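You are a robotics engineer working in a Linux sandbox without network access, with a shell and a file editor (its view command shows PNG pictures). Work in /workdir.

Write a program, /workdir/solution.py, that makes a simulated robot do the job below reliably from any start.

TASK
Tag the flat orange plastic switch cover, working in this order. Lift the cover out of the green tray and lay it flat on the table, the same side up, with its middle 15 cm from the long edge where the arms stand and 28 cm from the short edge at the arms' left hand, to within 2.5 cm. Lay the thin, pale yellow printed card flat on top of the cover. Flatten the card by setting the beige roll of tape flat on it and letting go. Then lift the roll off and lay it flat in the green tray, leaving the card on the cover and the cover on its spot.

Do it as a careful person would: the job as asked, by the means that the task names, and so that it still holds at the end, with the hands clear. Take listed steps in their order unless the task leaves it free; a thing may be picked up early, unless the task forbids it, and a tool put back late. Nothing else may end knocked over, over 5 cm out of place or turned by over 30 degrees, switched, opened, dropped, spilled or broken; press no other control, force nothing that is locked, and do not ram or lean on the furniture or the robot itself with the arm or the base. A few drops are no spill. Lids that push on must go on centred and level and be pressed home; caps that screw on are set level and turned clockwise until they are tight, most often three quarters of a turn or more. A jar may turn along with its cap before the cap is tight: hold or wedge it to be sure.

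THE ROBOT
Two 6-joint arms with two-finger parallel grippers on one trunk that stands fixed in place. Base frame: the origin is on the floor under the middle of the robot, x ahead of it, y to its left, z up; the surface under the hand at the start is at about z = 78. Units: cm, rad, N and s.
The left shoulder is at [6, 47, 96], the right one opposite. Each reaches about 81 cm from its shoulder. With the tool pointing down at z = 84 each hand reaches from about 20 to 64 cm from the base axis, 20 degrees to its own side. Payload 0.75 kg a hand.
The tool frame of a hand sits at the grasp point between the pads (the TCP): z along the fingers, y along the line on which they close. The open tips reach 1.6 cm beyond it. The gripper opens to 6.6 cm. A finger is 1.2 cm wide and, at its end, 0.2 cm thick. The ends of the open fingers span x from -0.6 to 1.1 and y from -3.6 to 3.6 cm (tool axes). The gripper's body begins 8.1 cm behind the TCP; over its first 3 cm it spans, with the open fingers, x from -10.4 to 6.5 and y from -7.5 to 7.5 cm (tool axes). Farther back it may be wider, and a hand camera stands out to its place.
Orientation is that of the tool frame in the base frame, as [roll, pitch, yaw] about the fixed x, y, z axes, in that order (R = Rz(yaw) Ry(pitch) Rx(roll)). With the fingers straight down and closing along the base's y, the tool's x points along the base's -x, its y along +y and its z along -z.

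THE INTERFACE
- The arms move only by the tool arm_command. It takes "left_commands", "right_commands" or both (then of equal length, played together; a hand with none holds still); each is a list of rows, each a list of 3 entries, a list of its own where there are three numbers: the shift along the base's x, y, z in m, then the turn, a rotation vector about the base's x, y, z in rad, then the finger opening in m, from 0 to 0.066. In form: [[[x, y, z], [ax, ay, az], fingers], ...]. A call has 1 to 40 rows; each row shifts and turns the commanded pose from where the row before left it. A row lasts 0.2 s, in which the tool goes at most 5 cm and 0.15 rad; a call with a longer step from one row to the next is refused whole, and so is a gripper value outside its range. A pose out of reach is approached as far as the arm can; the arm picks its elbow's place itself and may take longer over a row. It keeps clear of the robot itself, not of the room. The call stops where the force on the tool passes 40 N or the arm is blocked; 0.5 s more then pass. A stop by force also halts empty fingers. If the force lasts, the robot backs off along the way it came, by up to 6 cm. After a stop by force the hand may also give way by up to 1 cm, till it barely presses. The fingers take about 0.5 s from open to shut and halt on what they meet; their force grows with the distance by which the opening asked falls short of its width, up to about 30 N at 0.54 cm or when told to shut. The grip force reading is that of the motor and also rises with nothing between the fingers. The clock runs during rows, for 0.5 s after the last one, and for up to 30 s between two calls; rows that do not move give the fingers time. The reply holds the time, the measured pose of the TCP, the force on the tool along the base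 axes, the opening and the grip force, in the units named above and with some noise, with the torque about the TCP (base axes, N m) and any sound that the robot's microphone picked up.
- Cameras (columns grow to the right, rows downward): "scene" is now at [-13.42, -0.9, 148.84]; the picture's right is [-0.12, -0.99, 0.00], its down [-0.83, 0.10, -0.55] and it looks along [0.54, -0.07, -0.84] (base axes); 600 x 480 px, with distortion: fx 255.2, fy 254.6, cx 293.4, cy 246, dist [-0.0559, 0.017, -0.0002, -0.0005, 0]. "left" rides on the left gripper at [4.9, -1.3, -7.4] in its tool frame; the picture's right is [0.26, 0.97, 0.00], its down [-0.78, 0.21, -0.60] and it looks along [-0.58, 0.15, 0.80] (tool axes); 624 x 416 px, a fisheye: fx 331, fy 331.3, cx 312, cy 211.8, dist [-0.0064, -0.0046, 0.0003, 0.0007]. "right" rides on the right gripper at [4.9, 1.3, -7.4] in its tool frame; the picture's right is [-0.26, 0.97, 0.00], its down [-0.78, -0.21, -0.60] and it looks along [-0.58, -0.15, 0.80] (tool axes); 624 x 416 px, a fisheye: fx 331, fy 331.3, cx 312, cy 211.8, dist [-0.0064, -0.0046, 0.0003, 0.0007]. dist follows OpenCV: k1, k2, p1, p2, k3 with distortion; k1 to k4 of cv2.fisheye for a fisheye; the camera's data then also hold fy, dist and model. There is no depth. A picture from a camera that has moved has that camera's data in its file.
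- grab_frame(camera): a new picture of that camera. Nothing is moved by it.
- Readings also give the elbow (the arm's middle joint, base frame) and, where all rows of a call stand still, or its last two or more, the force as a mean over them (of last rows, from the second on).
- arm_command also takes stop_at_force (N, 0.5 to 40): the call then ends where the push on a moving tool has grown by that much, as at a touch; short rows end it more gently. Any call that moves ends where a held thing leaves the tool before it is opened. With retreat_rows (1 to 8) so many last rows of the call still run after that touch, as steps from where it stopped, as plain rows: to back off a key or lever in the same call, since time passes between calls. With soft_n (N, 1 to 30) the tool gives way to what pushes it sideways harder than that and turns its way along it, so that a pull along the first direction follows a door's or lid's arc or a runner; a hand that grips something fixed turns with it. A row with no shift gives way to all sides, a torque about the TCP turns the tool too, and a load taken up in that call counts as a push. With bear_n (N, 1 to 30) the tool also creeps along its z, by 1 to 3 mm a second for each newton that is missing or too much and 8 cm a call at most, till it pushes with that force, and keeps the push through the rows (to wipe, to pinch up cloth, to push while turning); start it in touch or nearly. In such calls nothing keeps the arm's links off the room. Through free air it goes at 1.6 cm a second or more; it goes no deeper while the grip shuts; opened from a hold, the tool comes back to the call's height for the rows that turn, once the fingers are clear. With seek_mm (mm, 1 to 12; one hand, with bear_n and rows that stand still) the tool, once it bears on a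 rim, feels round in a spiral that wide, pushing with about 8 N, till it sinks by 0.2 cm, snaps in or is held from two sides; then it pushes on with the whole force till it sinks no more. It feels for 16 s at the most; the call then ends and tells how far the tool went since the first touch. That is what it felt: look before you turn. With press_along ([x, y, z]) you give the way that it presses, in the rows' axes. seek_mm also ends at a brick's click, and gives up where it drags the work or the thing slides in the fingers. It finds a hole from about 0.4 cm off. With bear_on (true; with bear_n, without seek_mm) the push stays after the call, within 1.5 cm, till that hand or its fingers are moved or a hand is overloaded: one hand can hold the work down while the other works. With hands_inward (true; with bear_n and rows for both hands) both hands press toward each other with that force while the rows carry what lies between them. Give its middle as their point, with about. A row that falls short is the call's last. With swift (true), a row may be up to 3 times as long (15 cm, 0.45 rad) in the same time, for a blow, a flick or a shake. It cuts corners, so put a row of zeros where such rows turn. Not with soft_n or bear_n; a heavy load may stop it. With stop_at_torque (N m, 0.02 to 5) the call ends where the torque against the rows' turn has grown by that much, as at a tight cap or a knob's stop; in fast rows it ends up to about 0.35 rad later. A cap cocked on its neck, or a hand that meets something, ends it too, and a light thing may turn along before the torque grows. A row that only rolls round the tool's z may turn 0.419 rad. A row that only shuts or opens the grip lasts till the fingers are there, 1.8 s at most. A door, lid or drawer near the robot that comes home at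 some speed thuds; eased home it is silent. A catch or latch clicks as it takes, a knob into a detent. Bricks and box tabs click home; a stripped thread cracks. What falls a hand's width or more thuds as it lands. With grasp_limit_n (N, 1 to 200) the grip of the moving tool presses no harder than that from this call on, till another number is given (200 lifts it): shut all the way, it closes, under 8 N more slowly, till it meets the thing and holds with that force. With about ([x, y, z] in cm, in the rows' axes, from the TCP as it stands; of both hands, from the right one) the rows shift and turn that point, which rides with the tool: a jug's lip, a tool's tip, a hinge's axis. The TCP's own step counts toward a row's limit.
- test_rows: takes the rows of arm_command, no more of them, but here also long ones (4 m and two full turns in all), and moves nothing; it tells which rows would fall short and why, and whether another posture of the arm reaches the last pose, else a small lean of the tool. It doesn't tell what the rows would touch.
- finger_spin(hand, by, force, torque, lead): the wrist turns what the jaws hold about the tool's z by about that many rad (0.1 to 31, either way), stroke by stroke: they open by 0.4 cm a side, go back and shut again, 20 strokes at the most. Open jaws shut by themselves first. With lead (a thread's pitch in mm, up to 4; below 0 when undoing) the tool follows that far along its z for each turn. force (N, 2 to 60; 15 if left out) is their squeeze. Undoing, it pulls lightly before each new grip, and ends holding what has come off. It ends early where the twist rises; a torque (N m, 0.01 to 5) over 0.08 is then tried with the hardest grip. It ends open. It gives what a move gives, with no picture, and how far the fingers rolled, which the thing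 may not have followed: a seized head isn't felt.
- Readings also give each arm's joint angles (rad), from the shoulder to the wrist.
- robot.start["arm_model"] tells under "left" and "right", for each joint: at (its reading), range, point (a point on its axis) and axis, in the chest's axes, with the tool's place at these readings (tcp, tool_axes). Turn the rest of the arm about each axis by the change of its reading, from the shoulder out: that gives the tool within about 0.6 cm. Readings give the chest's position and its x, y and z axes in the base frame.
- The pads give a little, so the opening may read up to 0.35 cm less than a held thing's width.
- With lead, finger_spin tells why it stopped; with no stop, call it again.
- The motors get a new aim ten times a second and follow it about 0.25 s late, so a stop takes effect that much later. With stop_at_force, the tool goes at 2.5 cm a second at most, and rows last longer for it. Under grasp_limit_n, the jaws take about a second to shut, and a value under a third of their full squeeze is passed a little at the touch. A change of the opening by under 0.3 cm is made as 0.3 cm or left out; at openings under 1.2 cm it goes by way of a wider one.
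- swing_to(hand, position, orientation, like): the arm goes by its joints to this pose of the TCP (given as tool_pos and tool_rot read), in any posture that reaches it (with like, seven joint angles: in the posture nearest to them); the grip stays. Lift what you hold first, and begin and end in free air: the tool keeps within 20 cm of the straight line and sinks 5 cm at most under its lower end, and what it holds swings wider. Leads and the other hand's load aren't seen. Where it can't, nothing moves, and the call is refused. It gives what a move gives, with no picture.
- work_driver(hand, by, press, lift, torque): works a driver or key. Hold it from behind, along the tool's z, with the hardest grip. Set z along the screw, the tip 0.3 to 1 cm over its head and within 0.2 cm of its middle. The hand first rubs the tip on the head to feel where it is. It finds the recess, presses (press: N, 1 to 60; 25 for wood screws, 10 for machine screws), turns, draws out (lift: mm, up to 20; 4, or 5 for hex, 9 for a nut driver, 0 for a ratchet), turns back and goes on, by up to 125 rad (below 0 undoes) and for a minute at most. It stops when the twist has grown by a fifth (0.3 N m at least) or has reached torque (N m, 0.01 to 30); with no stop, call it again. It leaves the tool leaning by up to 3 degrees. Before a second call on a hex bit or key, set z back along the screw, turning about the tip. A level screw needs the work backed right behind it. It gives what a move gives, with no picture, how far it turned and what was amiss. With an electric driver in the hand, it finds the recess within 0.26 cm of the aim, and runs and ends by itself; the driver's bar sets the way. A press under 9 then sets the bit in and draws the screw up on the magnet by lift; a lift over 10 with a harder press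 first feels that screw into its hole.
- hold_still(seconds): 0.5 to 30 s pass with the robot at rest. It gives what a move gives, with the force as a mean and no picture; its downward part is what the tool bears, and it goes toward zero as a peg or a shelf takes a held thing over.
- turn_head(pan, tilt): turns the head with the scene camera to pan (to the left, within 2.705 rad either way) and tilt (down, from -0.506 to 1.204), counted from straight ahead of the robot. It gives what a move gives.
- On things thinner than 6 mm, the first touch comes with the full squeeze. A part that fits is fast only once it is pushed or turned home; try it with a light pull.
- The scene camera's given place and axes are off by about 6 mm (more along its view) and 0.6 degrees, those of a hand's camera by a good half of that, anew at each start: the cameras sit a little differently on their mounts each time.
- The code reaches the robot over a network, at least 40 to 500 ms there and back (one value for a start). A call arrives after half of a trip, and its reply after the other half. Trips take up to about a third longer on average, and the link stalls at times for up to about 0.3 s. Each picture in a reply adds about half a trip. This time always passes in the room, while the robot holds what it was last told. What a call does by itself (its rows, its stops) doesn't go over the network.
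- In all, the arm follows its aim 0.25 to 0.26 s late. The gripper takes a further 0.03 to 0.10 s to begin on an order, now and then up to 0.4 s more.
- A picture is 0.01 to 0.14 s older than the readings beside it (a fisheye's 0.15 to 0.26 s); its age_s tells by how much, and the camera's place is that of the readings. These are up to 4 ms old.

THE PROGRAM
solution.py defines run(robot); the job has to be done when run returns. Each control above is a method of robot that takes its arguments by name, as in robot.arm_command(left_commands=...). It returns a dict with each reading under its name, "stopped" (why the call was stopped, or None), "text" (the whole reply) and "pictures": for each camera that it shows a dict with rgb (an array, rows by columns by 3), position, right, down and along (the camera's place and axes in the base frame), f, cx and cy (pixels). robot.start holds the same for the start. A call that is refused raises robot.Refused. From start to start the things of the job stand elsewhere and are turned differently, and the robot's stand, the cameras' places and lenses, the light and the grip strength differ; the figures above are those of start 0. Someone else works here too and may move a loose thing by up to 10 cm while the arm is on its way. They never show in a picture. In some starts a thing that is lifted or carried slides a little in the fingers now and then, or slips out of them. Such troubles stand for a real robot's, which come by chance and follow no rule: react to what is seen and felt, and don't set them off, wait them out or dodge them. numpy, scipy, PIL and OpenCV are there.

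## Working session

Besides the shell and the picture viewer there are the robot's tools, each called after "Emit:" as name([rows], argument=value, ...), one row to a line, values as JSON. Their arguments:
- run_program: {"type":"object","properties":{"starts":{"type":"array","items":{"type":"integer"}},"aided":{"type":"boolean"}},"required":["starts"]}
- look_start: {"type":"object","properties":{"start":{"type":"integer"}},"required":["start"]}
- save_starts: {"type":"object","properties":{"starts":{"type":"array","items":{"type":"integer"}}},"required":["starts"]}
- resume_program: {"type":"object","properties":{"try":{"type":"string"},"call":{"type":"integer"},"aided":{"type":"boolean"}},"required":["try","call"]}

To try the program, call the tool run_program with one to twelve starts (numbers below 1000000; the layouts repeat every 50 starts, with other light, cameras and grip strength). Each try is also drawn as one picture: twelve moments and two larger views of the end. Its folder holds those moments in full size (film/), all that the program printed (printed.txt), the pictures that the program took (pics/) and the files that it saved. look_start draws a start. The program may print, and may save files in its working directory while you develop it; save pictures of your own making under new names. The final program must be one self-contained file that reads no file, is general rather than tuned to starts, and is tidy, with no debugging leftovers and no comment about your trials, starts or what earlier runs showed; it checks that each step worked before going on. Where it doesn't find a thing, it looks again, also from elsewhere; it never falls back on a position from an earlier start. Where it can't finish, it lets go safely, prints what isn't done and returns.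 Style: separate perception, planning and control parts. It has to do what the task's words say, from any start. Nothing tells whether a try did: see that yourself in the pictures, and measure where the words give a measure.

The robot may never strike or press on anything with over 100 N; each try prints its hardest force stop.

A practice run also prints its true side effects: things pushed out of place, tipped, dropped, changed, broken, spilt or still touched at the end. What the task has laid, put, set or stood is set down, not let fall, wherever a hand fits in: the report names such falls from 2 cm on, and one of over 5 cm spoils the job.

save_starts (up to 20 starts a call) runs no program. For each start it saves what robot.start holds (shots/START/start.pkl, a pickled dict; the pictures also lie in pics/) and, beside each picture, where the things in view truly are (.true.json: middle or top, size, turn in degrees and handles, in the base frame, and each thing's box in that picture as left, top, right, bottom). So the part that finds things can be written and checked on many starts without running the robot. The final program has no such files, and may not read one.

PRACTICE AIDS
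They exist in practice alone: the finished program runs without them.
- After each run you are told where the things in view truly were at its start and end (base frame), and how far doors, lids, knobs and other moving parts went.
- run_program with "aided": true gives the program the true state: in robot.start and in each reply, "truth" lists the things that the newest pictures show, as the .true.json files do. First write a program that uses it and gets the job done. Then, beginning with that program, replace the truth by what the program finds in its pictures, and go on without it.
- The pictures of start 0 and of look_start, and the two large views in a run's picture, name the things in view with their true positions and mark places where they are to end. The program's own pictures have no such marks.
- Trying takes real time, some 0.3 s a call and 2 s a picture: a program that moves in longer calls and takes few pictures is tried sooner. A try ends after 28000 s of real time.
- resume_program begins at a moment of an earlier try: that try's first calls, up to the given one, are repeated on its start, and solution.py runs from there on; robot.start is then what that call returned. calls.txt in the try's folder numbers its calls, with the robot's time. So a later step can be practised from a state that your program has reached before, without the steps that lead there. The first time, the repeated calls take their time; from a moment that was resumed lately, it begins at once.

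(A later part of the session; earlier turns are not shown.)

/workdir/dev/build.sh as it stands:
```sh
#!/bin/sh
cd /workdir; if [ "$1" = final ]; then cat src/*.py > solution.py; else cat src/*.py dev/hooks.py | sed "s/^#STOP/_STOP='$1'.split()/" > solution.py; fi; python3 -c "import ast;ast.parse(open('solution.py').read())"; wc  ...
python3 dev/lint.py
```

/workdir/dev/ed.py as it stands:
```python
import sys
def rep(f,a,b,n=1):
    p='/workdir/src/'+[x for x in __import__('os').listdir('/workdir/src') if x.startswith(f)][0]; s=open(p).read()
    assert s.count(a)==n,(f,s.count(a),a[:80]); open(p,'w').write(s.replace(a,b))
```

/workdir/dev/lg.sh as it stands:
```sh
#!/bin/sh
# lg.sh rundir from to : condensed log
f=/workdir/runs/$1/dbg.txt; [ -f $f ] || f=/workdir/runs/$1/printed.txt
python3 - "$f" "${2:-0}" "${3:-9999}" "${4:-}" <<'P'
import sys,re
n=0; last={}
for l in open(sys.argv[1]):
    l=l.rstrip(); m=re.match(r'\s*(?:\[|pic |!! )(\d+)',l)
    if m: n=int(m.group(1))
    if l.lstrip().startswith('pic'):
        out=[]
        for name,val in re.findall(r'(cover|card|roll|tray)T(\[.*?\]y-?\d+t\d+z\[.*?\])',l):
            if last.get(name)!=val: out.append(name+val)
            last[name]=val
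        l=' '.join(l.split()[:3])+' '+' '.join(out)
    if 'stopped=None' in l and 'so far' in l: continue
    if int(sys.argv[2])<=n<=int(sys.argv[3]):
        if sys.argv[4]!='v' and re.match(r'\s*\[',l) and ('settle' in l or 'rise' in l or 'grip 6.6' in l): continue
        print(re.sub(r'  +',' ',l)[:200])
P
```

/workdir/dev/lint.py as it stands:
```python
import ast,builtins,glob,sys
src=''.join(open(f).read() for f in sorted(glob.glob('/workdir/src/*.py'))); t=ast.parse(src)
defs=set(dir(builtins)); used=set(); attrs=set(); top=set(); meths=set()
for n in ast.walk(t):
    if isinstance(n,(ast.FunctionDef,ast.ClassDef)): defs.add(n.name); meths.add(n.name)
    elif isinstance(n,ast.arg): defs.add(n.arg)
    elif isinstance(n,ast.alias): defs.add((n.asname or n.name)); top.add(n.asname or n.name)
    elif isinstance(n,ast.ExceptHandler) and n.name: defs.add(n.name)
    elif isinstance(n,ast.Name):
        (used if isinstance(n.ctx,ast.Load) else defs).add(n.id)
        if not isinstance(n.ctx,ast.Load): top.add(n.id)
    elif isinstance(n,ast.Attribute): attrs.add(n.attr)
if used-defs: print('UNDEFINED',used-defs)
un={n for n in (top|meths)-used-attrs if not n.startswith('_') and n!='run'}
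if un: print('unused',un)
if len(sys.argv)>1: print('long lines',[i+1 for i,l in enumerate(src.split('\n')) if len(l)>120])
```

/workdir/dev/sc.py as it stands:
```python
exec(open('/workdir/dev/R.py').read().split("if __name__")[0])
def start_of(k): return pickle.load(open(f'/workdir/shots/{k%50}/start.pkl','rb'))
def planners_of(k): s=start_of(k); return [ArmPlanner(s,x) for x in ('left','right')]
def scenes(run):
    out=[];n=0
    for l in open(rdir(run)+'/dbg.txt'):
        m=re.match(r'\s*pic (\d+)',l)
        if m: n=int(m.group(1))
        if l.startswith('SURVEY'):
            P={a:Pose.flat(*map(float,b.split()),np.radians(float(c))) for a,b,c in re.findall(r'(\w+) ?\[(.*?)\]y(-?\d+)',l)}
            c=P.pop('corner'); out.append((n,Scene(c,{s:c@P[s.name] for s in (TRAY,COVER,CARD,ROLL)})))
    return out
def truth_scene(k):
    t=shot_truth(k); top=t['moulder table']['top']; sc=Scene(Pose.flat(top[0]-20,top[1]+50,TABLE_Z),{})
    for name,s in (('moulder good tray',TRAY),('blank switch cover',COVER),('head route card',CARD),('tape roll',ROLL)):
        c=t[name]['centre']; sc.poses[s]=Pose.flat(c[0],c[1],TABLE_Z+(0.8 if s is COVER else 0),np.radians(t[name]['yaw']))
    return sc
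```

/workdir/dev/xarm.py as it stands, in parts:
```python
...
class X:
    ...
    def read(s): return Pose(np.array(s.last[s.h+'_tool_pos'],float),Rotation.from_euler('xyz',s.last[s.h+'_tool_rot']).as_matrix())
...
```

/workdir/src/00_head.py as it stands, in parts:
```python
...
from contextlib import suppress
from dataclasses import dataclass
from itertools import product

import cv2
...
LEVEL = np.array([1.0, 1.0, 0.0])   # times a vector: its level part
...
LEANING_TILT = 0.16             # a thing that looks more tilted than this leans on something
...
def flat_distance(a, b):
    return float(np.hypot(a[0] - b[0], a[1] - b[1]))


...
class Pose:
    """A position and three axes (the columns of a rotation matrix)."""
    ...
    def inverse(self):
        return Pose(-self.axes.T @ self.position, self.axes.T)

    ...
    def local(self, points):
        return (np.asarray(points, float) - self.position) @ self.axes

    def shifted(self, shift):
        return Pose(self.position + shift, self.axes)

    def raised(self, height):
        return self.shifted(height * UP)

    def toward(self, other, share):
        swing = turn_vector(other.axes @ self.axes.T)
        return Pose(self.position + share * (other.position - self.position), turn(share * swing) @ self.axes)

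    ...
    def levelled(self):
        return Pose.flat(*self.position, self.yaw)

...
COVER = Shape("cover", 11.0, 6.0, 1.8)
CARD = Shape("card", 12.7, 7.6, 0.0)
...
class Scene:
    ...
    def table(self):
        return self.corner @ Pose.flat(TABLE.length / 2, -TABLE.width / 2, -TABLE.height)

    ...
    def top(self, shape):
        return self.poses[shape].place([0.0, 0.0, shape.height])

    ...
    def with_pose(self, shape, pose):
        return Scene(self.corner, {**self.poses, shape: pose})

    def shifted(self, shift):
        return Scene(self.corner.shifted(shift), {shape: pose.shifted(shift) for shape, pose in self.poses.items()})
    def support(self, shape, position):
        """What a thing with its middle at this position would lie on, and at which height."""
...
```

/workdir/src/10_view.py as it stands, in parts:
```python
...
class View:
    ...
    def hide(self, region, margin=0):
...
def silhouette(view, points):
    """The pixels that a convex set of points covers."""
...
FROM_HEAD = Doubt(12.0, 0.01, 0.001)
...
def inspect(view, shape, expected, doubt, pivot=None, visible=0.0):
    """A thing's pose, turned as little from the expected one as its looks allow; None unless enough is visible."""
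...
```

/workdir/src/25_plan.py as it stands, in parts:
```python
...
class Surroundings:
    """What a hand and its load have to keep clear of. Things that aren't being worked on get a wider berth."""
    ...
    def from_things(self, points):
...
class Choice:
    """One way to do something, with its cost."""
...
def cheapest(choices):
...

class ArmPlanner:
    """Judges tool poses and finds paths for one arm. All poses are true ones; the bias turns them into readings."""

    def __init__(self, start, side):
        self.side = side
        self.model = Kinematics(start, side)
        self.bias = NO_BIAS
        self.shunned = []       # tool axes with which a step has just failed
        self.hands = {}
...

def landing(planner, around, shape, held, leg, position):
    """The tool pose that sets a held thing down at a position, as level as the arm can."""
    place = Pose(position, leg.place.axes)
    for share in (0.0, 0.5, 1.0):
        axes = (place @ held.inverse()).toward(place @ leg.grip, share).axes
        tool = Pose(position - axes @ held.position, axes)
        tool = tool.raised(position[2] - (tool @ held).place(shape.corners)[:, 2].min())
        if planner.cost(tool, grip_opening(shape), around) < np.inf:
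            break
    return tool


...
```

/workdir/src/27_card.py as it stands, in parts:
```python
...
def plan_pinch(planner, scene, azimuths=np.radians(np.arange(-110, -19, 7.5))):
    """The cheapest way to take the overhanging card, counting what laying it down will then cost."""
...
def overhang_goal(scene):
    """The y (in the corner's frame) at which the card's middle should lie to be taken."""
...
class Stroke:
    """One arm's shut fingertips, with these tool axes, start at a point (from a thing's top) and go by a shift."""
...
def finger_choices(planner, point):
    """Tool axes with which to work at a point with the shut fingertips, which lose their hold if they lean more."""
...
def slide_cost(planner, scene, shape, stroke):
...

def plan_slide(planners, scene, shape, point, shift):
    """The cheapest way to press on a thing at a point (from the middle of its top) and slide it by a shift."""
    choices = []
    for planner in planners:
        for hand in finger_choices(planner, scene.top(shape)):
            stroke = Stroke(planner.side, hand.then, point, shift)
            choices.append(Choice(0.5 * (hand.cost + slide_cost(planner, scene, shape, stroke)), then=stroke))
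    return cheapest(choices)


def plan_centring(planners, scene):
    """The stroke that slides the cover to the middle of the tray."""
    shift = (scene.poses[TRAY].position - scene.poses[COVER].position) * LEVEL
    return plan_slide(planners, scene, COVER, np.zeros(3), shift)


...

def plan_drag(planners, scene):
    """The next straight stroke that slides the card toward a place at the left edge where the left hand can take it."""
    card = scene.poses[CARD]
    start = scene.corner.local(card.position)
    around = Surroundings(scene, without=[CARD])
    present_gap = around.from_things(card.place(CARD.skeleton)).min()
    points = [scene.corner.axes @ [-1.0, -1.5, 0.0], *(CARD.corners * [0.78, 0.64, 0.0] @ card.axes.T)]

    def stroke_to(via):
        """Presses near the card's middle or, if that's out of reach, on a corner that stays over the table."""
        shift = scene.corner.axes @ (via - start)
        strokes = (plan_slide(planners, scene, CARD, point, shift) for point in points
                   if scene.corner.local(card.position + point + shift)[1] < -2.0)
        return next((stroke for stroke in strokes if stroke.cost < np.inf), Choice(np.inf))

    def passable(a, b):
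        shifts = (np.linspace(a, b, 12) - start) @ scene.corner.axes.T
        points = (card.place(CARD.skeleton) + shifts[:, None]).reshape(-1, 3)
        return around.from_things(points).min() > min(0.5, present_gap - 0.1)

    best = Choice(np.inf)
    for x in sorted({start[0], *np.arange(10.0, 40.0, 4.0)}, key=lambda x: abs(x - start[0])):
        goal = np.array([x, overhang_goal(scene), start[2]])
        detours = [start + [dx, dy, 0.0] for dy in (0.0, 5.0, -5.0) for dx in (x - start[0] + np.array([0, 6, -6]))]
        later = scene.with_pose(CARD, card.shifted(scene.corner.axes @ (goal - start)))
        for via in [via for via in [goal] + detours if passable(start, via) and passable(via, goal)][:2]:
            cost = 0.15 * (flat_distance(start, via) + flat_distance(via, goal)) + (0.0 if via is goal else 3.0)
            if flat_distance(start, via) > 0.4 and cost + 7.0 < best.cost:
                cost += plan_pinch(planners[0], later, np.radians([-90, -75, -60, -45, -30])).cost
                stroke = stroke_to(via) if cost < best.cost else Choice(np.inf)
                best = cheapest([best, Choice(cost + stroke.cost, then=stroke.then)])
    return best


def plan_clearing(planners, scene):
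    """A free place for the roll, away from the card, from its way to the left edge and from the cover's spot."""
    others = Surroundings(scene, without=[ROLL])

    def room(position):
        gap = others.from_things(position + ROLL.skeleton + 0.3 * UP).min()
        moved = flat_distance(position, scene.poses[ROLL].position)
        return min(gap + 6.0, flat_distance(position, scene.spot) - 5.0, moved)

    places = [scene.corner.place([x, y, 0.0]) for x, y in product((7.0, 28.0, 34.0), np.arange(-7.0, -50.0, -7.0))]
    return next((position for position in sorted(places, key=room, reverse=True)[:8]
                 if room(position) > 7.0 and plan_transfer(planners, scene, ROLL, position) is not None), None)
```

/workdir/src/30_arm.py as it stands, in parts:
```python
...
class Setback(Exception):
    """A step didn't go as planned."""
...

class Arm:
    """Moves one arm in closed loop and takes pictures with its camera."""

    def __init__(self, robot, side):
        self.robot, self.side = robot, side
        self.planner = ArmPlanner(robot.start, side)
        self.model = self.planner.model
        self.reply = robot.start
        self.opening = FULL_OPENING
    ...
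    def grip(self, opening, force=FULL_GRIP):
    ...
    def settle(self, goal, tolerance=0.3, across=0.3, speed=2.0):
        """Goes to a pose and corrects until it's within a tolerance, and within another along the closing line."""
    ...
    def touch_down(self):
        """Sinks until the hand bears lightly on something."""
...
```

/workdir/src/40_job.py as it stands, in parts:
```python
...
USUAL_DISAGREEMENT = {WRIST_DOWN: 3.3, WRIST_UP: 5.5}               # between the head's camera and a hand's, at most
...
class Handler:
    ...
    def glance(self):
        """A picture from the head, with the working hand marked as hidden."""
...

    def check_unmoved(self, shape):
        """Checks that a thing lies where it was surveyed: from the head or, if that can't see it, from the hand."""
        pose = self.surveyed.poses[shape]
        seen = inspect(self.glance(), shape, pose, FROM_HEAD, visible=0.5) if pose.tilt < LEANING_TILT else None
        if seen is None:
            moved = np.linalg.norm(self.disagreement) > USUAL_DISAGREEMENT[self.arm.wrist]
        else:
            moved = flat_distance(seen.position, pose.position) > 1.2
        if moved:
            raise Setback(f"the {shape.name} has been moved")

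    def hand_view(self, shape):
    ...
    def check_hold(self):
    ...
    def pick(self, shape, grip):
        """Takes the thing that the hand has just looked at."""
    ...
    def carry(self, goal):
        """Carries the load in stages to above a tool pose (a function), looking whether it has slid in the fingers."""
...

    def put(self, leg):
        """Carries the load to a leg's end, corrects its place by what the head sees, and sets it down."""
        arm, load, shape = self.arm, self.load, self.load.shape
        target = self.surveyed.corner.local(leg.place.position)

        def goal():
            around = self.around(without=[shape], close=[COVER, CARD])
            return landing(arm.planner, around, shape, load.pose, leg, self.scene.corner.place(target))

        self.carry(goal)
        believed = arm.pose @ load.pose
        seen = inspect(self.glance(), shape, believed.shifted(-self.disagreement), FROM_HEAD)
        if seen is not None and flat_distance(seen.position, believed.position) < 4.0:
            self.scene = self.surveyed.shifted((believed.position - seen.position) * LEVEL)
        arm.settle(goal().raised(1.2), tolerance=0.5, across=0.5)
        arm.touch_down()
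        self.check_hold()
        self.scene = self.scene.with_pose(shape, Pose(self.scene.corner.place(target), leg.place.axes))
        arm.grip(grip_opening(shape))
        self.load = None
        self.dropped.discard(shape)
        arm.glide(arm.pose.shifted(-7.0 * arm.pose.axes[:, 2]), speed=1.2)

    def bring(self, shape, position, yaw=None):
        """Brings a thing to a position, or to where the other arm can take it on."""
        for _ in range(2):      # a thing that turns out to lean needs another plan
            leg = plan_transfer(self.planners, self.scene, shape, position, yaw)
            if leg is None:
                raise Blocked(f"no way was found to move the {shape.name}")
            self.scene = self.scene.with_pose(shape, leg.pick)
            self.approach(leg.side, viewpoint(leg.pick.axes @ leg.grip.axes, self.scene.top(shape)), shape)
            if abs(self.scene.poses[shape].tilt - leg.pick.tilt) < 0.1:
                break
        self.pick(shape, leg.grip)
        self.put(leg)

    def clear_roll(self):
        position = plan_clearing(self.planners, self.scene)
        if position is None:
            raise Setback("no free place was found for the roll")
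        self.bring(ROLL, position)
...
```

```bash
cd /workdir && dev/lg.sh 033_start104 100 170 | cut -c1-200 | grep -v "^pic [0-9]* \(left\|scene\|right\) *$" | head -70; sed -n 100,112p runs/033_start101/dbg.txt | cut -c1-220
```

```text
pic 102 scene card[45.4, -7.4, 79.8]y33t0z[79.8, 79.8] roll[45.2, -7.8, 82.2]y153t0z[79.8, 84.6]
SURVEY corner [28.94 20.32 78. ]y-0 tray[ 22.38 -55.01 0. ]y0 cover[ 15.32 -28.2 0. ]y31 card[ 15.43 -27.71 1.8 ]y34 roll[ 15.22 -27.94 1.8 ]y-5
STEP stow_roll
LEG roll right tilt10lo [44.04 -7.69 79.8 ]y54 -> [ 51.08 -34.79 78.8 ]y75
 [104 t189] r at[ 41.34 -11.08 93.38] w6.60 swing_to err[-0.25 0.01 -0.63][-0.5 0.6 -0. ] q [ 0.78 0.44 1.38 0.03 1.16 -0.18]
 locate roll exp [44.04 -7.69 79.8 ]y54 -> [45.11 -7.06 79.8 ]y54 lean[0.4 2.7 0. ] rise-0.05 vis0.98 m0.90 odd0.6
 inspect roll rel [-0.04 -0.01 -0. ][-0. -0. -0.] vis0.71 m0.84 odd0.0
 [107 t192] r at[ 48.45 -10.74 89.85] w4.39 pick err[ 0.08 -0.25 -0.28][0.4 0. 0.2]
 locate roll exp [45.11 -7.06 79.8 ]y54 -> [45.02 -7. 79.8 ]y54 lean[0.5 2.9 0. ] rise-0.04 vis0.64 m0.78 odd0.2
 [111 t198] r at[48.69 -9.68 82.29] w4.39 pick err[-0.36 -0.32 -0.39][-0.5 0.7 -0.1]
 [112 t199] r at[49.24 -9.23 82.81] w4.39 pick err[0.19 0.13 0.13][ 0.1 -0.5 0.2]
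 [113 t201] r at[49.27 -9.17 82.83] w1.92 grip 0.0 21.1
 [114 t202] r at[49.35 -9.04 86. ] w1.92 carry err[ 0.08 0.13 -0.83][-0.7 0.7 0.2]
pic 115 right roll[45.7, -7.3, 85.4]y148t1z[82.9, 88.0]
 inspect roll rel None nofit
 !! 116 arm_command stopped=stopped in row 9 (right hand): the held thing left the tool; the commanded pose is now the measured one [('stopped in row 9 (right hand)', 'the held thing left the tool; th
Setback: the right arm was stopped: stopped in row 9 (right hand): the held thing left the tool; the commanded pose is now the measured one
 [117 t210] r at[ 52.91 -19.64 91.68] w2.50 grip 2.5 0.2
pic 121 scene roll[59.2, -15.8, 80.4]y84t0z[78.0, 82.8]
SURVEY corner [28.8 20.1 78. ]y0 tray[ 22.28 -56.18 0. ]y1 cover[ 15.4 -27.95 0. ]y30 card[ 15.55 -27.48 1.8 ]y34 roll[ 29.1 -35.72 0. ]y0
STEP stow_roll
LEG roll right tilt10lo [ 57.9 -15.62 78. ]y90 -> [ 51.08 -36.08 78.8 ]y105
 [123 t222] r at[ 57.6 -20.03 91.11] w6.60 swing_to err[-0.31 -0.21 -1.1 ][-0.4 2.2 0. ] q [ 0.42 0.92 0.61 0.17 1.58 -1.14]
 locate roll exp [ 57.9 -15.62 78. ]y90 -> [ 59.39 -15.12 78. ]y90 lean[1.9 2.7 0. ] rise0.10 vis0.94 m0.85 odd0.8
 inspect roll rel [ 0.17 -0.02 -0. ][-0. 0. 0.] vis0.97 m0.96 odd0.0
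 [126 t226] r at[ 54.93 -16.04 87.96] w4.42 pick err[ 0.19 -0.04 -0.37][0.1 0.2 0.3]
 locate roll exp [ 59.39 -15.12 78. ]y90 -> [ 59.22 -15.24 78. ]y90 lean[ 1.3 2.8 -0. ] rise0.09 vis0.75 m0.89 odd0.5
 [131 t232] r at[ 54.61 -14.97 81.07] w4.42 pick err[ 0.04 -0.16 0.19][-0.4 0.1 -0.3]
 [132 t234] r at[ 54.54 -14.93 80.91] w1.90 grip 0.0 22.1
 !! 133 arm_command stopped=stopped in row 7 (right hand): the held thing left the tool; the commanded pose is now the measured one [('stopped in row 7 (right hand)', 'the held thing left the tool; th
Setback: the right arm was stopped: stopped in row 7 (right hand): the held thing left the tool; the commanded pose is now the measured one
 [134 t238] r at[ 54.51 -14.72 88.53] w2.50 grip 2.5 0.2
pic 138 scene roll[58.6, -15.9, 80.4]y76t0z[78.0, 82.8]
SURVEY corner [28.7 20.32 78. ]y-0 tray[ 22.52 -56.37 0. ]y1 cover[ 15.45 -27.92 0. ]y29 card[ 15.69 -27.65 1.8 ]y33 roll[ 28.65 -36.04 0. ]y0
STEP stow_roll
LEG roll right tilt10lo [ 57.28 -15.78 78. ]y75 -> [ 51.1 -36.1 78.8]y105
 [140 t250] r at[ 56.15 -19.89 90.86] w6.60 swing_to err[-0.05 -0.05 -1.35][-0.2 1.6 -0.5] q [ 0.45 0.78 0.88 0.14 1.4 -0.87]
 locate roll exp [ 57.28 -15.78 78. ]y75 -> [ 58.73 -15.37 78. ]y75 lean[1.8 2.6 0. ] rise0.04 vis0.95 m0.92 odd0.7
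 inspect roll rel [ 0.03 -0.06 0. ][0. 0. 0.] vis0.88 m1.00 odd0.0
 [143 t254] r at[ 53.87 -15.3 87.93] w4.37 pick err[-0.14 -0.28 -0.4 ][-0.2 0.4 0.3]
 locate roll exp [ 58.73 -15.37 78. ]y75 -> [ 58.55 -15.34 78. ]y75 lean[ 1. 2.7 -0. ] rise0.04 vis0.77 m0.96 odd0.8
 [149 t262] r at[ 54.13 -13.89 81.07] w4.37 pick err[-0.04 -0.17 0.19][ 0.1 -0.4 -0.3]
 [150 t263] r at[ 54.06 -13.9 80.95] w2.00 grip 0.0 21.7
 [151 t265] r at[ 53.62 -14.11 88.09] w1.98 carry err[-0.44 -0.21 -1.16][-1. 1.5 -0.1]
pic 152 right roll[58.0, -16.0, 87.5]y78t1z[85.0, 90.0]
 inspect roll rel [0.05 0.14 0.02][-0.5 -0.8 -0. ] vis0.54 m0.74 odd0.1
 [153 t269] r at[ 53.72 -14.05 89.82] w1.98 carry err[0.1 0.06 0.06][0. 0.1 0. ]
pic 154 right roll[58.1, -16.0, 89.2]y78t1z[86.7, 91.8]
 inspect roll rel [ 0.03 -0. -0. ][-1.4 -1. -0. ] vis0.54 m0.77 odd0.2
 [155 t274] r at[ 51.19 -24.95 92.44] w1.98 carry err[0.31 0.35 1.07][ 1.8 -0.2 -0.2]
pic 156 right roll[55.7, -25.5, 91.9]y92t2z[89.3, 94.5]
 inspect roll rel [ 0.01 -0.04 -0.05][-0.2 0.4 0. ] vis0.54 m0.74 odd0.1
 [157 t280] r at[ 48.37 -34.72 91.52] w1.98 carry err[-0.1 0.21 0.58][0.8 0.2 0.2]
pic 158 right roll[52.8, -34.0, 91.0]y105t2z[88.3, 93.6]
 inspect roll rel [-0.01 0.03 0.06][1.5 0.7 0. ] vis0.54 m0.86 odd0.2
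 [159 t284] r at[ 47.94 -36.67 91.29] w1.98 carry err[-0.03 -0.04 0.02][ 0.3 0.2 -0.2]
pic 160 right roll[52.3, -35.8, 90.8]y107t2z[88.3, 93.4]
 inspect roll rel [ 0. -0. 0.01][0.1 0.1 0. ] vis0.54 m0.86 odd0.0
pic 161 scene roll[52.3, -35.8, 90.9]y107t2z[88.3, 93.4]
 inspect roll rel [ 0.26 -0.3 -0. ][ 0. 0. -0.] vis0.33 m1.00 odd0.0
 [164 t293] r at[ 47.5 -37.04 81.72] w1.98 touch_down F [1.45, 0.91, 7.89]
 [165 t294] r at[ 47.49 -37.06 81.72] w4.37 grip 4.4 0.1
 [166 t297] r at[ 48. -38.09 88.68] w4.37 put err[0.22 0.13 0.06][ 0.1 -0.1 -0.2]
pic 169 scene roll[51.9, -36.1, 81.2]y107t0z[78.8, 83.6]
SURVEY corner [28.8 20.32 78. ]y-0 tray[ 22.41 -56.39 0. ]y1 cover[ 15.47 -27.93 0. ]y28 card[ 15.6 -27.66 1.8 ]y34 roll[ 22.08 -56.29 0.8 ]y6
STEP None
Done.
  locate roll exp [36.04  3.71 78.  ]y104 -> [35.8  4.6 78. ]y104 lean[-1.2  0.5  0. ] rise-0.22 vis0.88 m0.97 odd0.5
   pic 81 scene coverT[45.4, -8.2, 78.9]y-48t0z[78.0, 79.8] cardT[45.1, -7.8, 79.8]y-19t0z[79.8, 79.9] rollT[35.6, 3.9, 80.4]y37t0z[78.0, 82.8]
  inspect roll rel [-0.03  0.01 -0.  ][ 0. -0. -0.] vis0.93 m1.00 odd0.0
  [82 t138] r at[31.59  2.58 88.08] w4.40 pick err[ 0.09 -0.05 -0.25][-0.3 -0.3 -0.1]
  [83 t140] r at[31.3   3.19 85.63] w4.40 settle err[-0.08  0.06  0.25][ 0.3 -0.6  0.2]
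   pic 84 right coverT[45.4, -8.2, 78.9]y-48t0z[78.0, 79.8] cardT[45.1, -7.8, 79.8]y-19t0z[79.8, 79.9] rollT[45.1, 5.7, 80.4]y39t0z[78.0, 82.8]
  locate roll exp [35.8  4.6 78. ]y104 -> None nofit
  locate roll exp [35.8  4.6 78. ]y104 -> None nofit
Setback: the right hand doesn't see the roll where it was
  [85 t145] r at[31.21  3.2  93.02] w4.40 rise err[-0.09  0.01 -0.61][-0.6  0.6  0. ]
   pic 88 scene coverT[45.4, -8.2, 78.9]y-48t0z[78.0, 79.8] cardT[45.1, -7.8, 79.8]y-19t0z[79.8, 79.9] rollT[45.1, 5.7, 80.4]y39t0z[78.0, 82.8]
SURVEY corner [30.55 19.86 78.  ]y-0 tray[ 15.61 -59.55   0.  ]y1 cover[ 15.48 -28.23   0.  ]y-42 card[ 15.19 -27.76   1.8 ]y-18 roll[ 15.09 -14.17   0.  ]y-3
STEP flatten_card
```

```bash
cd /workdir && python3 - <<'E'
exec(open('dev/ed.py').read())
s=open('src/27_card.py').read()
a=s.index('def plan_slide('); b=s.index('def plan_centring(')
s=s[:a]+'''def plan_slide(planners, scene, shape, point, shift):
    """The cheapest way to press on a thing at a point and slide it by a shift, or as much of it as one arm can."""
    def judged(planner, hand, share):
        stroke = Stroke(planner.side, hand.then, point, share * shift)
        return Choice(0.5 * (hand.cost + slide_cost(planner, scene, shape, stroke)) + 4.0 * (1.0 - share), then=stroke)

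    hands = [(planner, hand) for planner in planners for hand in finger_choices(planner, scene.top(shape))
             if judged(planner, hand, 0.0).cost < np.inf]
    shares = [1.0] + [share for share in (0.7, 0.5, 0.35, 0.2) if share * np.linalg.norm(shift) > 2.5]
    return first_possible(cheapest(judged(planner, hand, share) for planner, hand in hands) for share in shares)


'''+s[b:]
a=s.index('def plan_drag('); b=s.index('def plan_clearing(')
s=s[:a]+'''def plan_drag(planners, scene):
    """The next straight stroke that slides the card toward a place at the left edge where the left hand can take it."""
    card = scene.poses[CARD]
    start = scene.corner.local(card.position)
    around = Surroundings(scene, without=[CARD])
    present_gap = around.from_things(card.place(CARD.skeleton)).min()
    points = [scene.corner.axes @ [-1.0, -1.5, 0.0], *(CARD.corners * [0.78, 0.64, 0.0] @ card.axes.T)]
    goals = {x: np.array([x, overhang_goal(scene), start[2]])
             for x in sorted({start[0], *np.arange(10.0, 40.0, 4.0)}, key=lambda x: abs(x - start[0]))}

    def stroke_to(via):
        """Presses near the card's middle or, if that's out of reach, on a corner that stays over the table."""
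        shift = scene.corner.axes @ (via - start)
        return first_possible(plan_slide(planners, scene, CARD, point, shift) for point in points
                              if scene.corner.local(card.position + point + shift)[1] < -2.0)

    def passable(a, b):
        shifts = (np.linspace(a, b, 12) - start) @ scene.corner.axes.T
        skeletons = (card.place(CARD.skeleton) + shifts[:, None]).reshape(-1, 3)
        return around.from_things(skeletons).min() > min(0.5, present_gap - 0.1)

    @cache
    def pinch_cost(x):
        later = scene.with_pose(CARD, card.shifted(scene.corner.axes @ (goals[x] - start)))
        return plan_pinch(planners[0], later, np.radians([-90, -75, -60, -45, -30])).cost

    def best_route(routes, extra_cost):
        best = Choice(np.inf)
        for via, x in routes:
            cost = extra_cost + 0.15 * (flat_distance(start, via) + flat_distance(via, goals[x]))
            promising = flat_distance(start, via) > 0.4 and cost + 7.0 < best.cost
            if promising and passable(start, via) and passable(via, goals[x]) and cost + pinch_cost(x) < best.cost:
                stroke = stroke_to(via)
                best = cheapest([best, Choice(cost + pinch_cost(x) + stroke.cost, then=stroke.then)])
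        return best

    straight = [(goal, x) for x, goal in goals.items()]
    bent = [(np.array([x + dx, start[1] + dy, start[2]]), x) for x, dy, dx in product(goals, (0, 5, -5), (0, 6, -6))]
    return first_possible(best_route(routes, extra_cost) for routes, extra_cost in ((straight, 0.0), (bent, 3.0)))


'''+s[b:]
open('src/27_card.py','w').write(s)
rep('25','''class ArmPlanner:''','''def first_possible(choices):
    return next((choice for choice in choices if choice.cost < np.inf), Choice(np.inf))


class ArmPlanner:''')
rep('00','''from dataclasses import dataclass
''','''from dataclasses import dataclass
from functools import cache
''')
rep('40','''    def check_unmoved(self, shape):
        """Checks that a thing lies where it was surveyed: from the head or, if that can't see it, from the hand."""
        pose = self.surveyed.poses[shape]
        seen = inspect(self.glance(), shape, pose, FROM_HEAD, visible=0.5) if pose.tilt < LEANING_TILT else None
        if seen is None:
            moved = np.linalg.norm(self.disagreement) > USUAL_DISAGREEMENT[self.arm.wrist]
        else:
            moved = flat_distance(seen.position, pose.position) > 1.2
        if moved:
            raise Setback(f"the {shape.name} has been moved")
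''','''    def displacement(self, shape):
        """How far the head sees a thing from where it was surveyed; None if it can't see the thing well."""
        view, pose = self.glance(), self.surveyed.poses[shape]
        if self.load is not None:
            view.hide(silhouette(view, self.arm.pose.place(self.load.points) - self.disagreement), margin=1)
        seen = inspect(view, shape, pose, FROM_HEAD, visible=0.5) if pose.tilt < LEANING_TILT else None
        return seen and flat_distance(seen.position, pose.position)

    def check_unmoved(self, shape):
        """Checks that a thing lies where it was surveyed: from the head or, if that can't see it, from the hand."""
        displacement, limit = self.displacement(shape), 1.2
        if displacement is None:
            displacement, limit = np.linalg.norm(self.disagreement), USUAL_DISAGREEMENT[self.arm.wrist]
        if displacement > limit:
            raise Setback(f"the {shape.name} has been moved")
''')
rep('40','''    def put(self, leg):
        """Carries the load to a leg's end, corrects its place by what the head sees, and sets it down."""
        arm, load, shape = self.arm, self.load, self.load.shape
        target = self.surveyed.corner.local(leg.place.position)

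        def goal():
            around = self.around(without=[shape], close=[COVER, CARD])
            return landing(arm.planner, around, shape, load.pose, leg, self.scene.corner.place(target))

        self.carry(goal)
        believed = arm.pose @ load.pose
        seen = inspect(self.glance(), shape, believed.shifted(-self.disagreement), FROM_HEAD)
        if seen is not None and flat_distance(seen.position, believed.position) < 4.0:
            self.scene = self.surveyed.shifted((believed.position - seen.position) * LEVEL)
        arm.settle(goal().raised(1.2), tolerance=0.5, across=0.5)
        arm.touch_down()
        self.check_hold()
        self.scene = self.scene.with_pose(shape, Pose(self.scene.corner.place(target), leg.place.axes))
''','''    def put(self, place, grip):
        """Carries the load to a place in the surveyed scene, corrects that by what the head sees, and sets it down."""
        arm, load, shape = self.arm, self.load, self.load.shape

        def goal():
            around = self.around(without=[shape], close=[COVER, CARD])
            return landing(arm.planner, around, shape, load.pose, grip, place.shifted(self.disagreement))

        self.carry(goal)
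        believed = arm.pose @ load.pose
        seen = inspect(self.glance(), shape, believed.shifted(-self.disagreement), FROM_HEAD)
        if seen is not None and flat_distance(seen.position, believed.position) < 4.0:
            self.scene = self.surveyed.shifted((believed.position - seen.position) * LEVEL)
        if self.surveyed.support(shape, place.position)[0] is COVER and (self.displacement(CARD) or 0.0) > 3.5:
            raise Withdrawn("the card has been moved off the cover")
        arm.settle(goal().raised(1.2), tolerance=0.5, across=0.5)
        arm.touch_down()
        self.check_hold()
        self.scene = self.scene.with_pose(shape, place.shifted(self.disagreement))
''')
rep('40','''        self.pick(shape, leg.grip)
        self.put(leg)
''','''        self.pick(shape, leg.grip)
        try:
            self.put(leg.place, leg.grip)
        except Withdrawn:
            self.put(Pose(self.surveyed.poses[shape].position, leg.pick.axes).levelled(), leg.grip)
            raise
''')
rep('30','''class Arm:''','''class Withdrawn(Setback):
    """What a thing was to be set down on has gone."""


class Arm:''')
rep('25','''def landing(planner, around, shape, held, leg, position):
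    """The tool pose that sets a held thing down at a position, as level as the arm can."""
    place = Pose(position, leg.place.axes)
    for share in (0.0, 0.5, 1.0):
        axes = (place @ held.inverse()).toward(place @ leg.grip, share).axes
        tool = Pose(position - axes @ held.position, axes)
        tool = tool.raised(position[2] - (tool @ held).place(shape.corners)[:, 2].min())''','''def landing(planner, around, shape, held, grip, place):
    """The tool pose that sets a thing down at a place, as level as the arm can, though it has slid from its grip."""
    for share in (0.0, 0.5, 1.0):
        axes = (place @ held.inverse()).toward(place @ grip, share).axes
        tool = Pose(place.position - axes @ held.position, axes)
        tool = tool.raised(place.position[2] - (tool @ held).place(shape.corners)[:, 2].min())''')
E
dev/build.sh; python3 --version; grep -n "python\|Python" runs/033_start102/printed.txt | head -2
```

```text
2167 solution.py
Python 3.13.15
```

```bash
cd /workdir && sed -i 's/Withdrawn/SupportGone/g' src/*.py && dev/build.sh && (timeout 500 python3 dev/sim.py '[1]' 1 '[k for k in range(30) if k!=19]' 2>&1 | cut -c1-150)
```

```text
2167 solution.py
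0/1 [50. -7.] [cover[ 0. -3.]] slidecover c:r20 dl4 lay(az-7 dip27-38 off0.8 r8 b0.1 y18 c5) r:l42 r:r10 6s
1/1 [ 44. -10.] [cover[ 5. -1.]] c:r0 dl3 lay(az-15 dip22-38 off1.4 r13 b0.4 y17 c6) r:r10 r:r10 12s
2/1 [47. -3.] [roll[-3. -7.]] c:r20 dl4 lay(az7 dip22-32 off0.4 r13 b0.2 y-42 c5) r:r20 r:r10 8s
3/1 [45. -4.] [card[ 7. -6.]] c:r10 dl10 lay(az0 dip22-32 off1.4 r14 b0.1 y-0 c5) r:l20 r:r10 9s
4/1 [44. -8.] [roll[ 8. -5.]] c:r10 dl4 lay(az-15 dip22-32 off0.4 r14 b1.0 y-10 c5) r:r28 r:r10 8s
5/1 [44. -3.] [card[ 5. -5.]] c:r20 dl10 lay(az-7 dip22-32 off0.2 r13 b1.4 y-15 c5) r:l20 r:r10 5s
6/1 [46. -3.] [roll[ 6. -6.]] clear r:l10 c:r20 dl6 lay(az0 dip22-32 off1.2 r13 b0.1 y-9 c5) r:l20 r:r10 19s
7/1 [45. -4.] [cover[5. 2.]] slidecover c:r10 dl4 lay(az-7 dip27-38 off0.0 r8 b1.7 y23 c5) r:l20 r:r10 7s
8/1 [49.  2.] [card[ 6. -2.]] c:r28 dl3 dl12 lay(az0 dip22-32 off0.0 r12 b0.4 y-35 c4) r:l20 r:r20 11s
9/1 [44. -4.] [cover[-8. -5.]] slidecover c:r10 dl8 lay(az7 dip27-38 off0.0 r8 b0.1 y36 c5) r:l20 r:r10 10s
10/1 [51.  2.] [card[-3. -3.]] c:r28 dl8 lay(az0 dip27-38 off0.0 r9 b1.0 y55 c6) r:l20 r:r28 8s
11/1 [45. -4.] [card[-9.  1.]] c:r20 dl4 lay(az0 dip22-32 off0.0 r13 b0.7 y-35 c5) r:r28 r:r10 4s
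12/1 [46. -4.] [roll[-6. -1.]] c:r10 dl6 lay(az7 dip27-32 off0.0 r9 b1.2 y53 c7) r:r20 r:r10 12s
13/1 [50. -9.] [card[2. 2.]] c:r20 dl7 lay(az0 dip22-32 off1.8 r10 b0.0 y4 c9) r:r20 r:r10 7s
14/1 [45. -7.] [cover[3. 5.]] slidecover c:r10 dl4 lay(az-7 dip22-32 off1.0 r14 b0.4 y9 c5) r:l28 r:r10 10s
15/1 [45. -7.] [roll[5. 8.]] c:r10 dl6 lay(az-7 dip22-32 off1.2 r13 b0.0 y3 c5) r:l28 r:r10 11s
16/1 [49. -5.] [card[-6. -5.]] c:r20 dl7 lay(az-7 dip27-38 off0.2 r8 b0.0 y22 c5) r:r28 r:r10 8s
17/1 [50.  2.] [roll[ 1. -4.]] clear r:l10 c:r28 dl7 lay(az7 dip22-38 off0.2 r13 b0.2 y-43 c5) r:l20 r:r28 11s
18/1 [50. -4.] [card[  3. -10.]] c:r20 clear r:l10 dl13 lay(az0 dip27-38 off0.6 r8 b0.3 y18 c5) r:l28 r:r10 10s
20/1 [45. -4.] [card[5. 0.]] c:r10 dl6 lay(az0 dip27-38 off0.0 r8 b2.8 y24 c6) r:r20 r:r10 12s
21/1 [44. -2.] [cover[-5. -3.]] slidecover c:r10 dl5 lay(az-15 dip22-38 off0.0 r12 b0.5 y-38 c5) r:l20 r:r10 9s
22/1 [49.  2.] [cover[-2.  3.]] slidecover c:r28 dl11 lay(az0 dip22-32 off0.0 r12 b0.4 y-45 c5) r:l20 r:r28 9s
23/1 [50.  2.] [card[ 7. -6.]] c:r28 dl5 dl9 lay(az15 dip22-32 off0.0 r12 b0.3 y-36 c5) r:l20 r:r28 16s
24/1 [46. -2.] [cover[5. 0.]] c:r20 dl14 lay(az7 dip27-38 off2.0 r10 b0.1 y22 c7) r:r20 r:r10 14s
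25/1 [49. 14.] [card[-3.  1.]] c:r20 c:l10 dl9 lay(az7 dip22-32 off0.4 r11 b1.4 y11 c5) r:l10 r:l10 r:r10 16s
26/1 [46. -2.] [card[ 9. -0.]] c:r20 dl4 dl6 lay(az7 dip22-32 off0.4 r13 b1.4 y-31 c5) r:l20 r:r10 10s
27/1 [50. -4.] [roll[5. 3.]] c:r20 dl9 lay(az-7 dip22-38 off0.0 r13 b0.8 y-27 c5) r:l35 r:r20 8s
28/1 [43. -3.] [roll[4. 3.]] c:r10 dl8 lay(az0 dip27-38 off0.2 r8 b0.2 y23 c4) r:l20 r:r10 9s
29/1 [46. -2.] [roll[ 6. -1.]] c:r20 dl4 lay(az-15 dip27-38 off1.4 r10 b-0.0 y-2 c5) r:l20 r:r10 11s
```

Emit:
resume_program(try="033_start102", call=74, aided=true)

```text
start 102: the program ran to its end; ended at 713 s after 288 calls; force stops 2, the hardest at 49 N; side effects: none; picture: runs/034_start102/film.png
truly, at the start (base frame, cm): blank switch cover middle [47.9, -30.0, 79.7], turned 0.0 degrees; moulder table top [50.0, -25.0, 78.0], turned 0.0 degrees; head route card middle [53.1, 17.6, 78.0], turned 103.0 degrees; tape roll middle [38.7, 13.7, 80.4], turned -118.0 degrees; moulder good tray top [47.9, -30.0, 78.8], turned 0.0 degrees; moulder good tray middle [47.9, -30.0, 81.0], turned 0.0 degrees; measuring jug middle [50.9, -55.0, 85.2], turned 90.0 degrees
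truly, at the end (base frame, cm): blank switch cover middle [45.0, -3.0, 78.9], turned -97.0 degrees; moulder table top [50.0, -25.0, 78.0], turned 0.0 degrees; head route card middle [44.5, -3.9, 79.8], turned -89.0 degrees; tape roll middle [47.7, -30.3, 81.2], turned -83.0 degrees; moulder good tray top [47.9, -30.0, 78.8], turned 0.0 degrees; measuring jug middle [50.9, -55.0, 85.2], turned 90.0 degrees; moulder good tray middle [47.9, -30.0, 81.0], turned 0.0 degrees
SupportGone: the card has been moved off the cover | Done.
```

```bash
cd /workdir && grep "^STEP\|^DRAG\|^SURVEY\|^Setback\|^Blocked\|^PINCH az\|^LEG\|^Support\|!!\|^LAY\|rub \|overlap" runs/034_start102/dbg.txt | cut -c1-190; python3 dev/t24.py '/workdir/runs/034*'
```

```text
SURVEY corner [29.46 25.7  78.  ]y-0 tray[ 17.92 -54.67   0.  ]y-1 cover[ 15.86 -28.75   0.  ]y1 card[ 14.6  -27.96   1.8 ]y2 roll[  9.13 -11.22   0.  ]y-4
STEP flatten_card
LEG roll left tilt20lo [38.57 14.46 78.  ]y11 -> [44.63 -2.69 79.8 ]y-15
SupportGone: the card has been moved off the cover
SURVEY corner [29.63 26.04 78.  ]y-0 tray[ 18.1  -54.89   0.  ]y-0 cover[ 15.47 -27.99   0.  ]y2 card[ 15.56 -36.14   0.  ]y14 roll[  8.97 -11.49   0.  ]y-1
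STEP move_card
PINCH az-60 dip8 grip[2.47 3.81 0.  ] cost11.0
PINCH az-45 dip8 grip[2.8  3.95 0.  ] cost10.1
PINCH az-60 dip8 grip[2.47 3.81 0.  ] cost10.9
PINCH az-60 dip8 grip[2.47 3.81 0.  ] cost11.1
PINCH az-60 dip8 grip[2.47 3.81 0.  ] cost10.9
PINCH az-45 dip8 grip[1.63 3.94 0.  ] cost11.3
PINCH az-45 dip8 grip[1.63 3.94 0.  ] cost11.4
PINCH az-45 dip8 grip[1.63 3.94 0.  ] cost11.5
PINCH az-45 dip8 grip[1.63 3.94 0.  ] cost11.9
DRAG 19.1 (array([-0.25,  6.97,  0.  ]), np.float64(10.0))
PINCH az-60 dip8 grip[2.47 3.81 0.  ] cost11.0
PINCH az-45 dip8 grip[2.8  3.95 0.  ] cost10.1
PINCH az-60 dip8 grip[2.47 3.81 0.  ] cost10.9
PINCH az-60 dip8 grip[2.47 3.81 0.  ] cost11.1
PINCH az-60 dip8 grip[2.47 3.81 0.  ] cost10.9
PINCH az-45 dip8 grip[1.63 3.94 0.  ] cost11.3
PINCH az-45 dip8 grip[1.63 3.94 0.  ] cost11.4
PINCH az-45 dip8 grip[1.63 3.94 0.  ] cost11.5
PINCH az-45 dip8 grip[1.63 3.94 0.  ] cost11.9
DRAG 19.1 (array([-0.25,  6.97,  0.  ]), np.float64(10.0))
  overlap 0.94
  [55 t243] r at[40.71 -8.11 79.78] w0.00 rub [-0.25  6.97  0.  ]
  overlap 0.14
  overlap 0.71
SURVEY corner [29.73 26.04 78.  ]y-0 tray[ 18.  -54.9   0. ]y-0 cover[ 15.2  -22.83   0.  ]y7 card[ 15.57 -30.03   0.  ]y8 roll[  8.87 -11.51   0.  ]y-2
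STEP lay_cover
LEG cover None
PINCH az-90 dip20 grip[-2.12  3.64 -0.  ] cost16.7
DRAG 26.9 (array([12.43, -0.11,  0.  ]), np.float64(32.0))
  overlap 0.8
  [73 t280] r at[56.81 -6.41 79.35] w0.00 rub [12.43 -0.11  0.  ]
  overlap 0.3
  overlap 0.78
SURVEY corner [29.46 25.82 78.  ]y-0 tray[ 18.02 -54.76   0.  ]y-0 cover[ 15.13 -22.74   0.  ]y8 card[ 28.37 -29.62   0.  ]y9 roll[  9.09 -11.31   0.  ]y-2
STEP lay_cover
LEG cover None
DRAG inf None
SURVEY corner [29.47 25.92 78.  ]y-0 tray[ 18.03 -54.87   0.  ]y-0 cover[ 15.13 -22.84   0.  ]y8 card[ 28.36 -29.71   0.  ]y9 roll[  9.08 -11.41   0.  ]y-1
LEG roll left tilt20lo [38.49 14.47 78.  ]y29 -> [63.43 18.77 78.  ]y15
LEG roll left tilt20lo [38.49 14.47 78.  ]y29 -> [63.43 18.77 78.  ]y15
SURVEY corner [29.63 25.92 78.  ]y-0 tray[ 17.98 -54.81   0.  ]y-0 cover[ 15.03 -22.8    0.  ]y8 card[ 28.26 -29.66   0.  ]y9 roll[34.38 -7.12  0.  ]y4
STEP lay_cover
LEG cover left tilt28lo [44.51  3.03 78.  ]y8 -> [44.45 -2.18 78.  ]y-90
SURVEY corner [29.63 26.04 78.  ]y-0 tray[ 18.1  -54.88   0.  ]y-0 cover[ 15.31 -28.13   0.  ]y88 card[ 28.3  -29.73   0.  ]y9 roll[34.38 -7.18  0.  ]y4
STEP move_card
DRAG inf None
DRAG inf None
SURVEY corner [29.73 25.92 78.  ]y-0 tray[ 17.88 -54.81   0.  ]y-0 cover[ 15.16 -28.06   0.  ]y87 card[ 28.17 -29.67   0.  ]y9 roll[34.29 -7.11  0.  ]y-4
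LEG roll left tilt20lo [63.98 18.58 78.  ]y11 -> [36.68 18.88 78.  ]y30
LEG roll left tilt20lo [63.98 18.58 78.  ]y11 -> [36.68 18.88 78.  ]y30
SURVEY corner [29.73 25.7  78.  ]y-0 tray[ 17.76 -54.63   0.  ]y-0 cover[ 15.09 -27.87   0.  ]y87 card[ 28.1 -29.5   0. ]y9 roll[ 7.93 -5.57  0.  ]y5
STEP move_card
PINCH az-75 dip8 grip[1.02 3.74 0.  ] cost7.5
PINCH az-75 dip14 grip[1.02 3.74 0.  ] cost7.8
PINCH az-75 dip8 grip[1.02 3.74 0.  ] cost7.3
PINCH az-60 dip8 grip[0.04 3.83 0.  ] cost8.3
PINCH az-90 dip8 grip[1.99 3.6  0.  ] cost7.2
PINCH az-60 dip14 grip[-1.04  3.84  0.  ] cost9.3
DRAG 15.1 (array([-1.97, 28.21,  0.  ]), np.float64(39.0))
PINCH az-75 dip8 grip[1.02 3.74 0.  ] cost7.5
PINCH az-75 dip14 grip[1.02 3.74 0.  ] cost7.8
PINCH az-75 dip8 grip[1.02 3.74 0.  ] cost7.3
PINCH az-60 dip8 grip[0.04 3.83 0.  ] cost8.3
PINCH az-90 dip8 grip[1.99 3.6  0.  ] cost7.2
PINCH az-60 dip14 grip[-1.04  3.84  0.  ] cost9.3
DRAG 15.1 (array([-1.97, 28.21,  0.  ]), np.float64(39.0))
PINCH az-75 dip8 grip[1.02 3.74 0.  ] cost7.5
PINCH az-75 dip8 grip[0.02 3.73 0.  ] cost7.8
PINCH az-75 dip8 grip[1.02 3.74 0.  ] cost7.3
PINCH az-60 dip8 grip[0.04 3.83 0.  ] cost8.5
PINCH az-90 dip8 grip[1.99 3.6  0.  ] cost7.1
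PINCH az-60 dip14 grip[-1.04  3.84  0.  ] cost9.4
DRAG 15.4 (array([-1.97, 28.21,  0.  ]), np.float64(39.0))
   !! 173 arm_command stopped=stopped in row 10 (left hand): the force on the tool passed its limit at 40 N (the readings are from after the stop); the commanded pose is now the measured one
  overlap 0.86
   !! 181 arm_command stopped=stopped in row 3 (left hand): the force on the tool passed its limit at 49 N (the readings are from after the stop); the commanded pose is now the measured one 
  [181 t492] l at[54.77 21.93 78.94] w0.00 rub [-1.97 28.21  0.  ]
  overlap 0.03
  overlap 0.54
SURVEY corner [29.63 25.82 78.  ]y-0 tray[ 17.98 -54.7    0.  ]y-0 cover[ 15.24 -27.96   0.  ]y87 card[ 27.38 -17.03   0.  ]y7 roll[ 8.05 -5.68  0.  ]y4
STEP move_card
PINCH az-75 dip8 grip[0.92 3.72 0.  ] cost7.4
PINCH az-75 dip8 grip[0.92 3.72 0.  ] cost7.3
PINCH az-75 dip8 grip[-0.09  3.73  0.  ] cost7.8
PINCH az-75 dip8 grip[1.93 3.72 0.  ] cost7.3
PINCH az-60 dip8 grip[-0.1   3.88  0.  ] cost8.5
PINCH az-60 dip14 grip[-1.17  3.85  0.  ] cost9.2
DRAG 10.2 (array([ 0.1 , 15.73,  0.  ]), np.float64(22.0))
PINCH az-75 dip8 grip[0.92 3.72 0.  ] cost7.4
PINCH az-75 dip8 grip[0.92 3.72 0.  ] cost7.3
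PINCH az-75 dip8 grip[-0.09  3.73  0.  ] cost7.8
PINCH az-75 dip8 grip[1.93 3.72 0.  ] cost7.3
PINCH az-60 dip8 grip[-0.1   3.88  0.  ] cost8.5
PINCH az-60 dip14 grip[-1.17  3.85  0.  ] cost9.2
DRAG 10.2 (array([ 0.1 , 15.73,  0.  ]), np.float64(22.0))
  overlap 0.97
  [199 t537] l at[55.9  21.63 79.92] w0.00 rub [ 0.1  15.73  0.  ]
  overlap 0.21
  overlap 0.93
SURVEY corner [29.72 25.56 78.  ]y0 tray[ 17.53 -54.57   0.  ]y-1 cover[ 14.96 -27.79   0.  ]y87 card[27.24 -1.83  0.  ]y6 roll[ 7.89 -5.47  0.  ]y4
STEP move_card
PINCH az-80 dip14 grip[3.2  3.68 0.  ] cost8.6
PINCH az-75 dip8 grip[0.88 3.73 0.  ] cost7.4
PINCH az-75 dip8 grip[0.88 3.73 0.  ] cost7.4
PINCH az-75 dip8 grip[-0.13  3.72  0.  ] cost7.8
DRAG 7.7 (array([0.  , 0.53, 0.  ]), np.float64(10.0))
LAY az7 dip27-38 r7.7 card[43.49 -2.39 79.8 ]y94 cover[44.68 -2.23 78.  ]y87 cost5.0
LAY az7 dip27-38 r7.7 card[43.3  -2.49 79.8 ]y94 cover[44.49 -2.33 78.  ]y87 cost5.0
SURVEY corner [29.73 25.7  78.  ]y-0 tray[ 17.77 -54.62   0.  ]y-0 cover[ 14.96 -27.79   0.  ]y87 card[ 14.44 -28.82   1.8 ]y-88 roll[ 7.92 -5.59  0.  ]y5
STEP flatten_card
LEG roll left tilt20lo [37.62 20.08 78.  ]y-100 -> [44.3  -2.67 79.8 ]y-90
SURVEY corner [29.63 25.92 78.  ]y-0 tray[ 17.99 -54.81   0.  ]y-0 cover[ 14.96 -27.79   0.  ]y87 card[ 14.44 -28.82   1.8 ]y-88 roll[ 14.65 -28.22   1.8 ]y8
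STEP stow_roll
LEG roll right tilt10lo [44.1  -2.39 79.8 ]y98 -> [ 47.26 -29.01  78.8 ]y105
SURVEY corner [29.63 25.7  78.  ]y-0 tray[ 17.87 -54.62   0.  ]y-0 cover[ 14.96 -27.79   0.  ]y87 card[ 14.53 -28.74   1.8 ]y-87 roll[ 17.7  -55.05   0.8 ]y-3
STEP None
034_start102 tilt33 xdip-3 ydip-33 q3 1.58-1.06 q5 0.50-0.64 z79.47 want[12.43 -0.11] err[0.17 0.01]
034_start102 tilt43 xdip30 ydip-28 q3 0.56-1.81 q5 0.61-0.35 z80.15 want[-1.97 28.21] err[  0.77 -15.31]
034_start102 tilt8 xdip4 ydip-7 q3 1.68-1.42 q5 0.75-0.89 z79.54 want[-0.25  6.97] err[ 0.25 -0.77]
034_start102 tilt25 xdip25 ydip0 q3 0.97-1.53 q5 0.78-0.52 z80.05 want[ 0.1  15.73] err[-0.3  -0.53]
4
```

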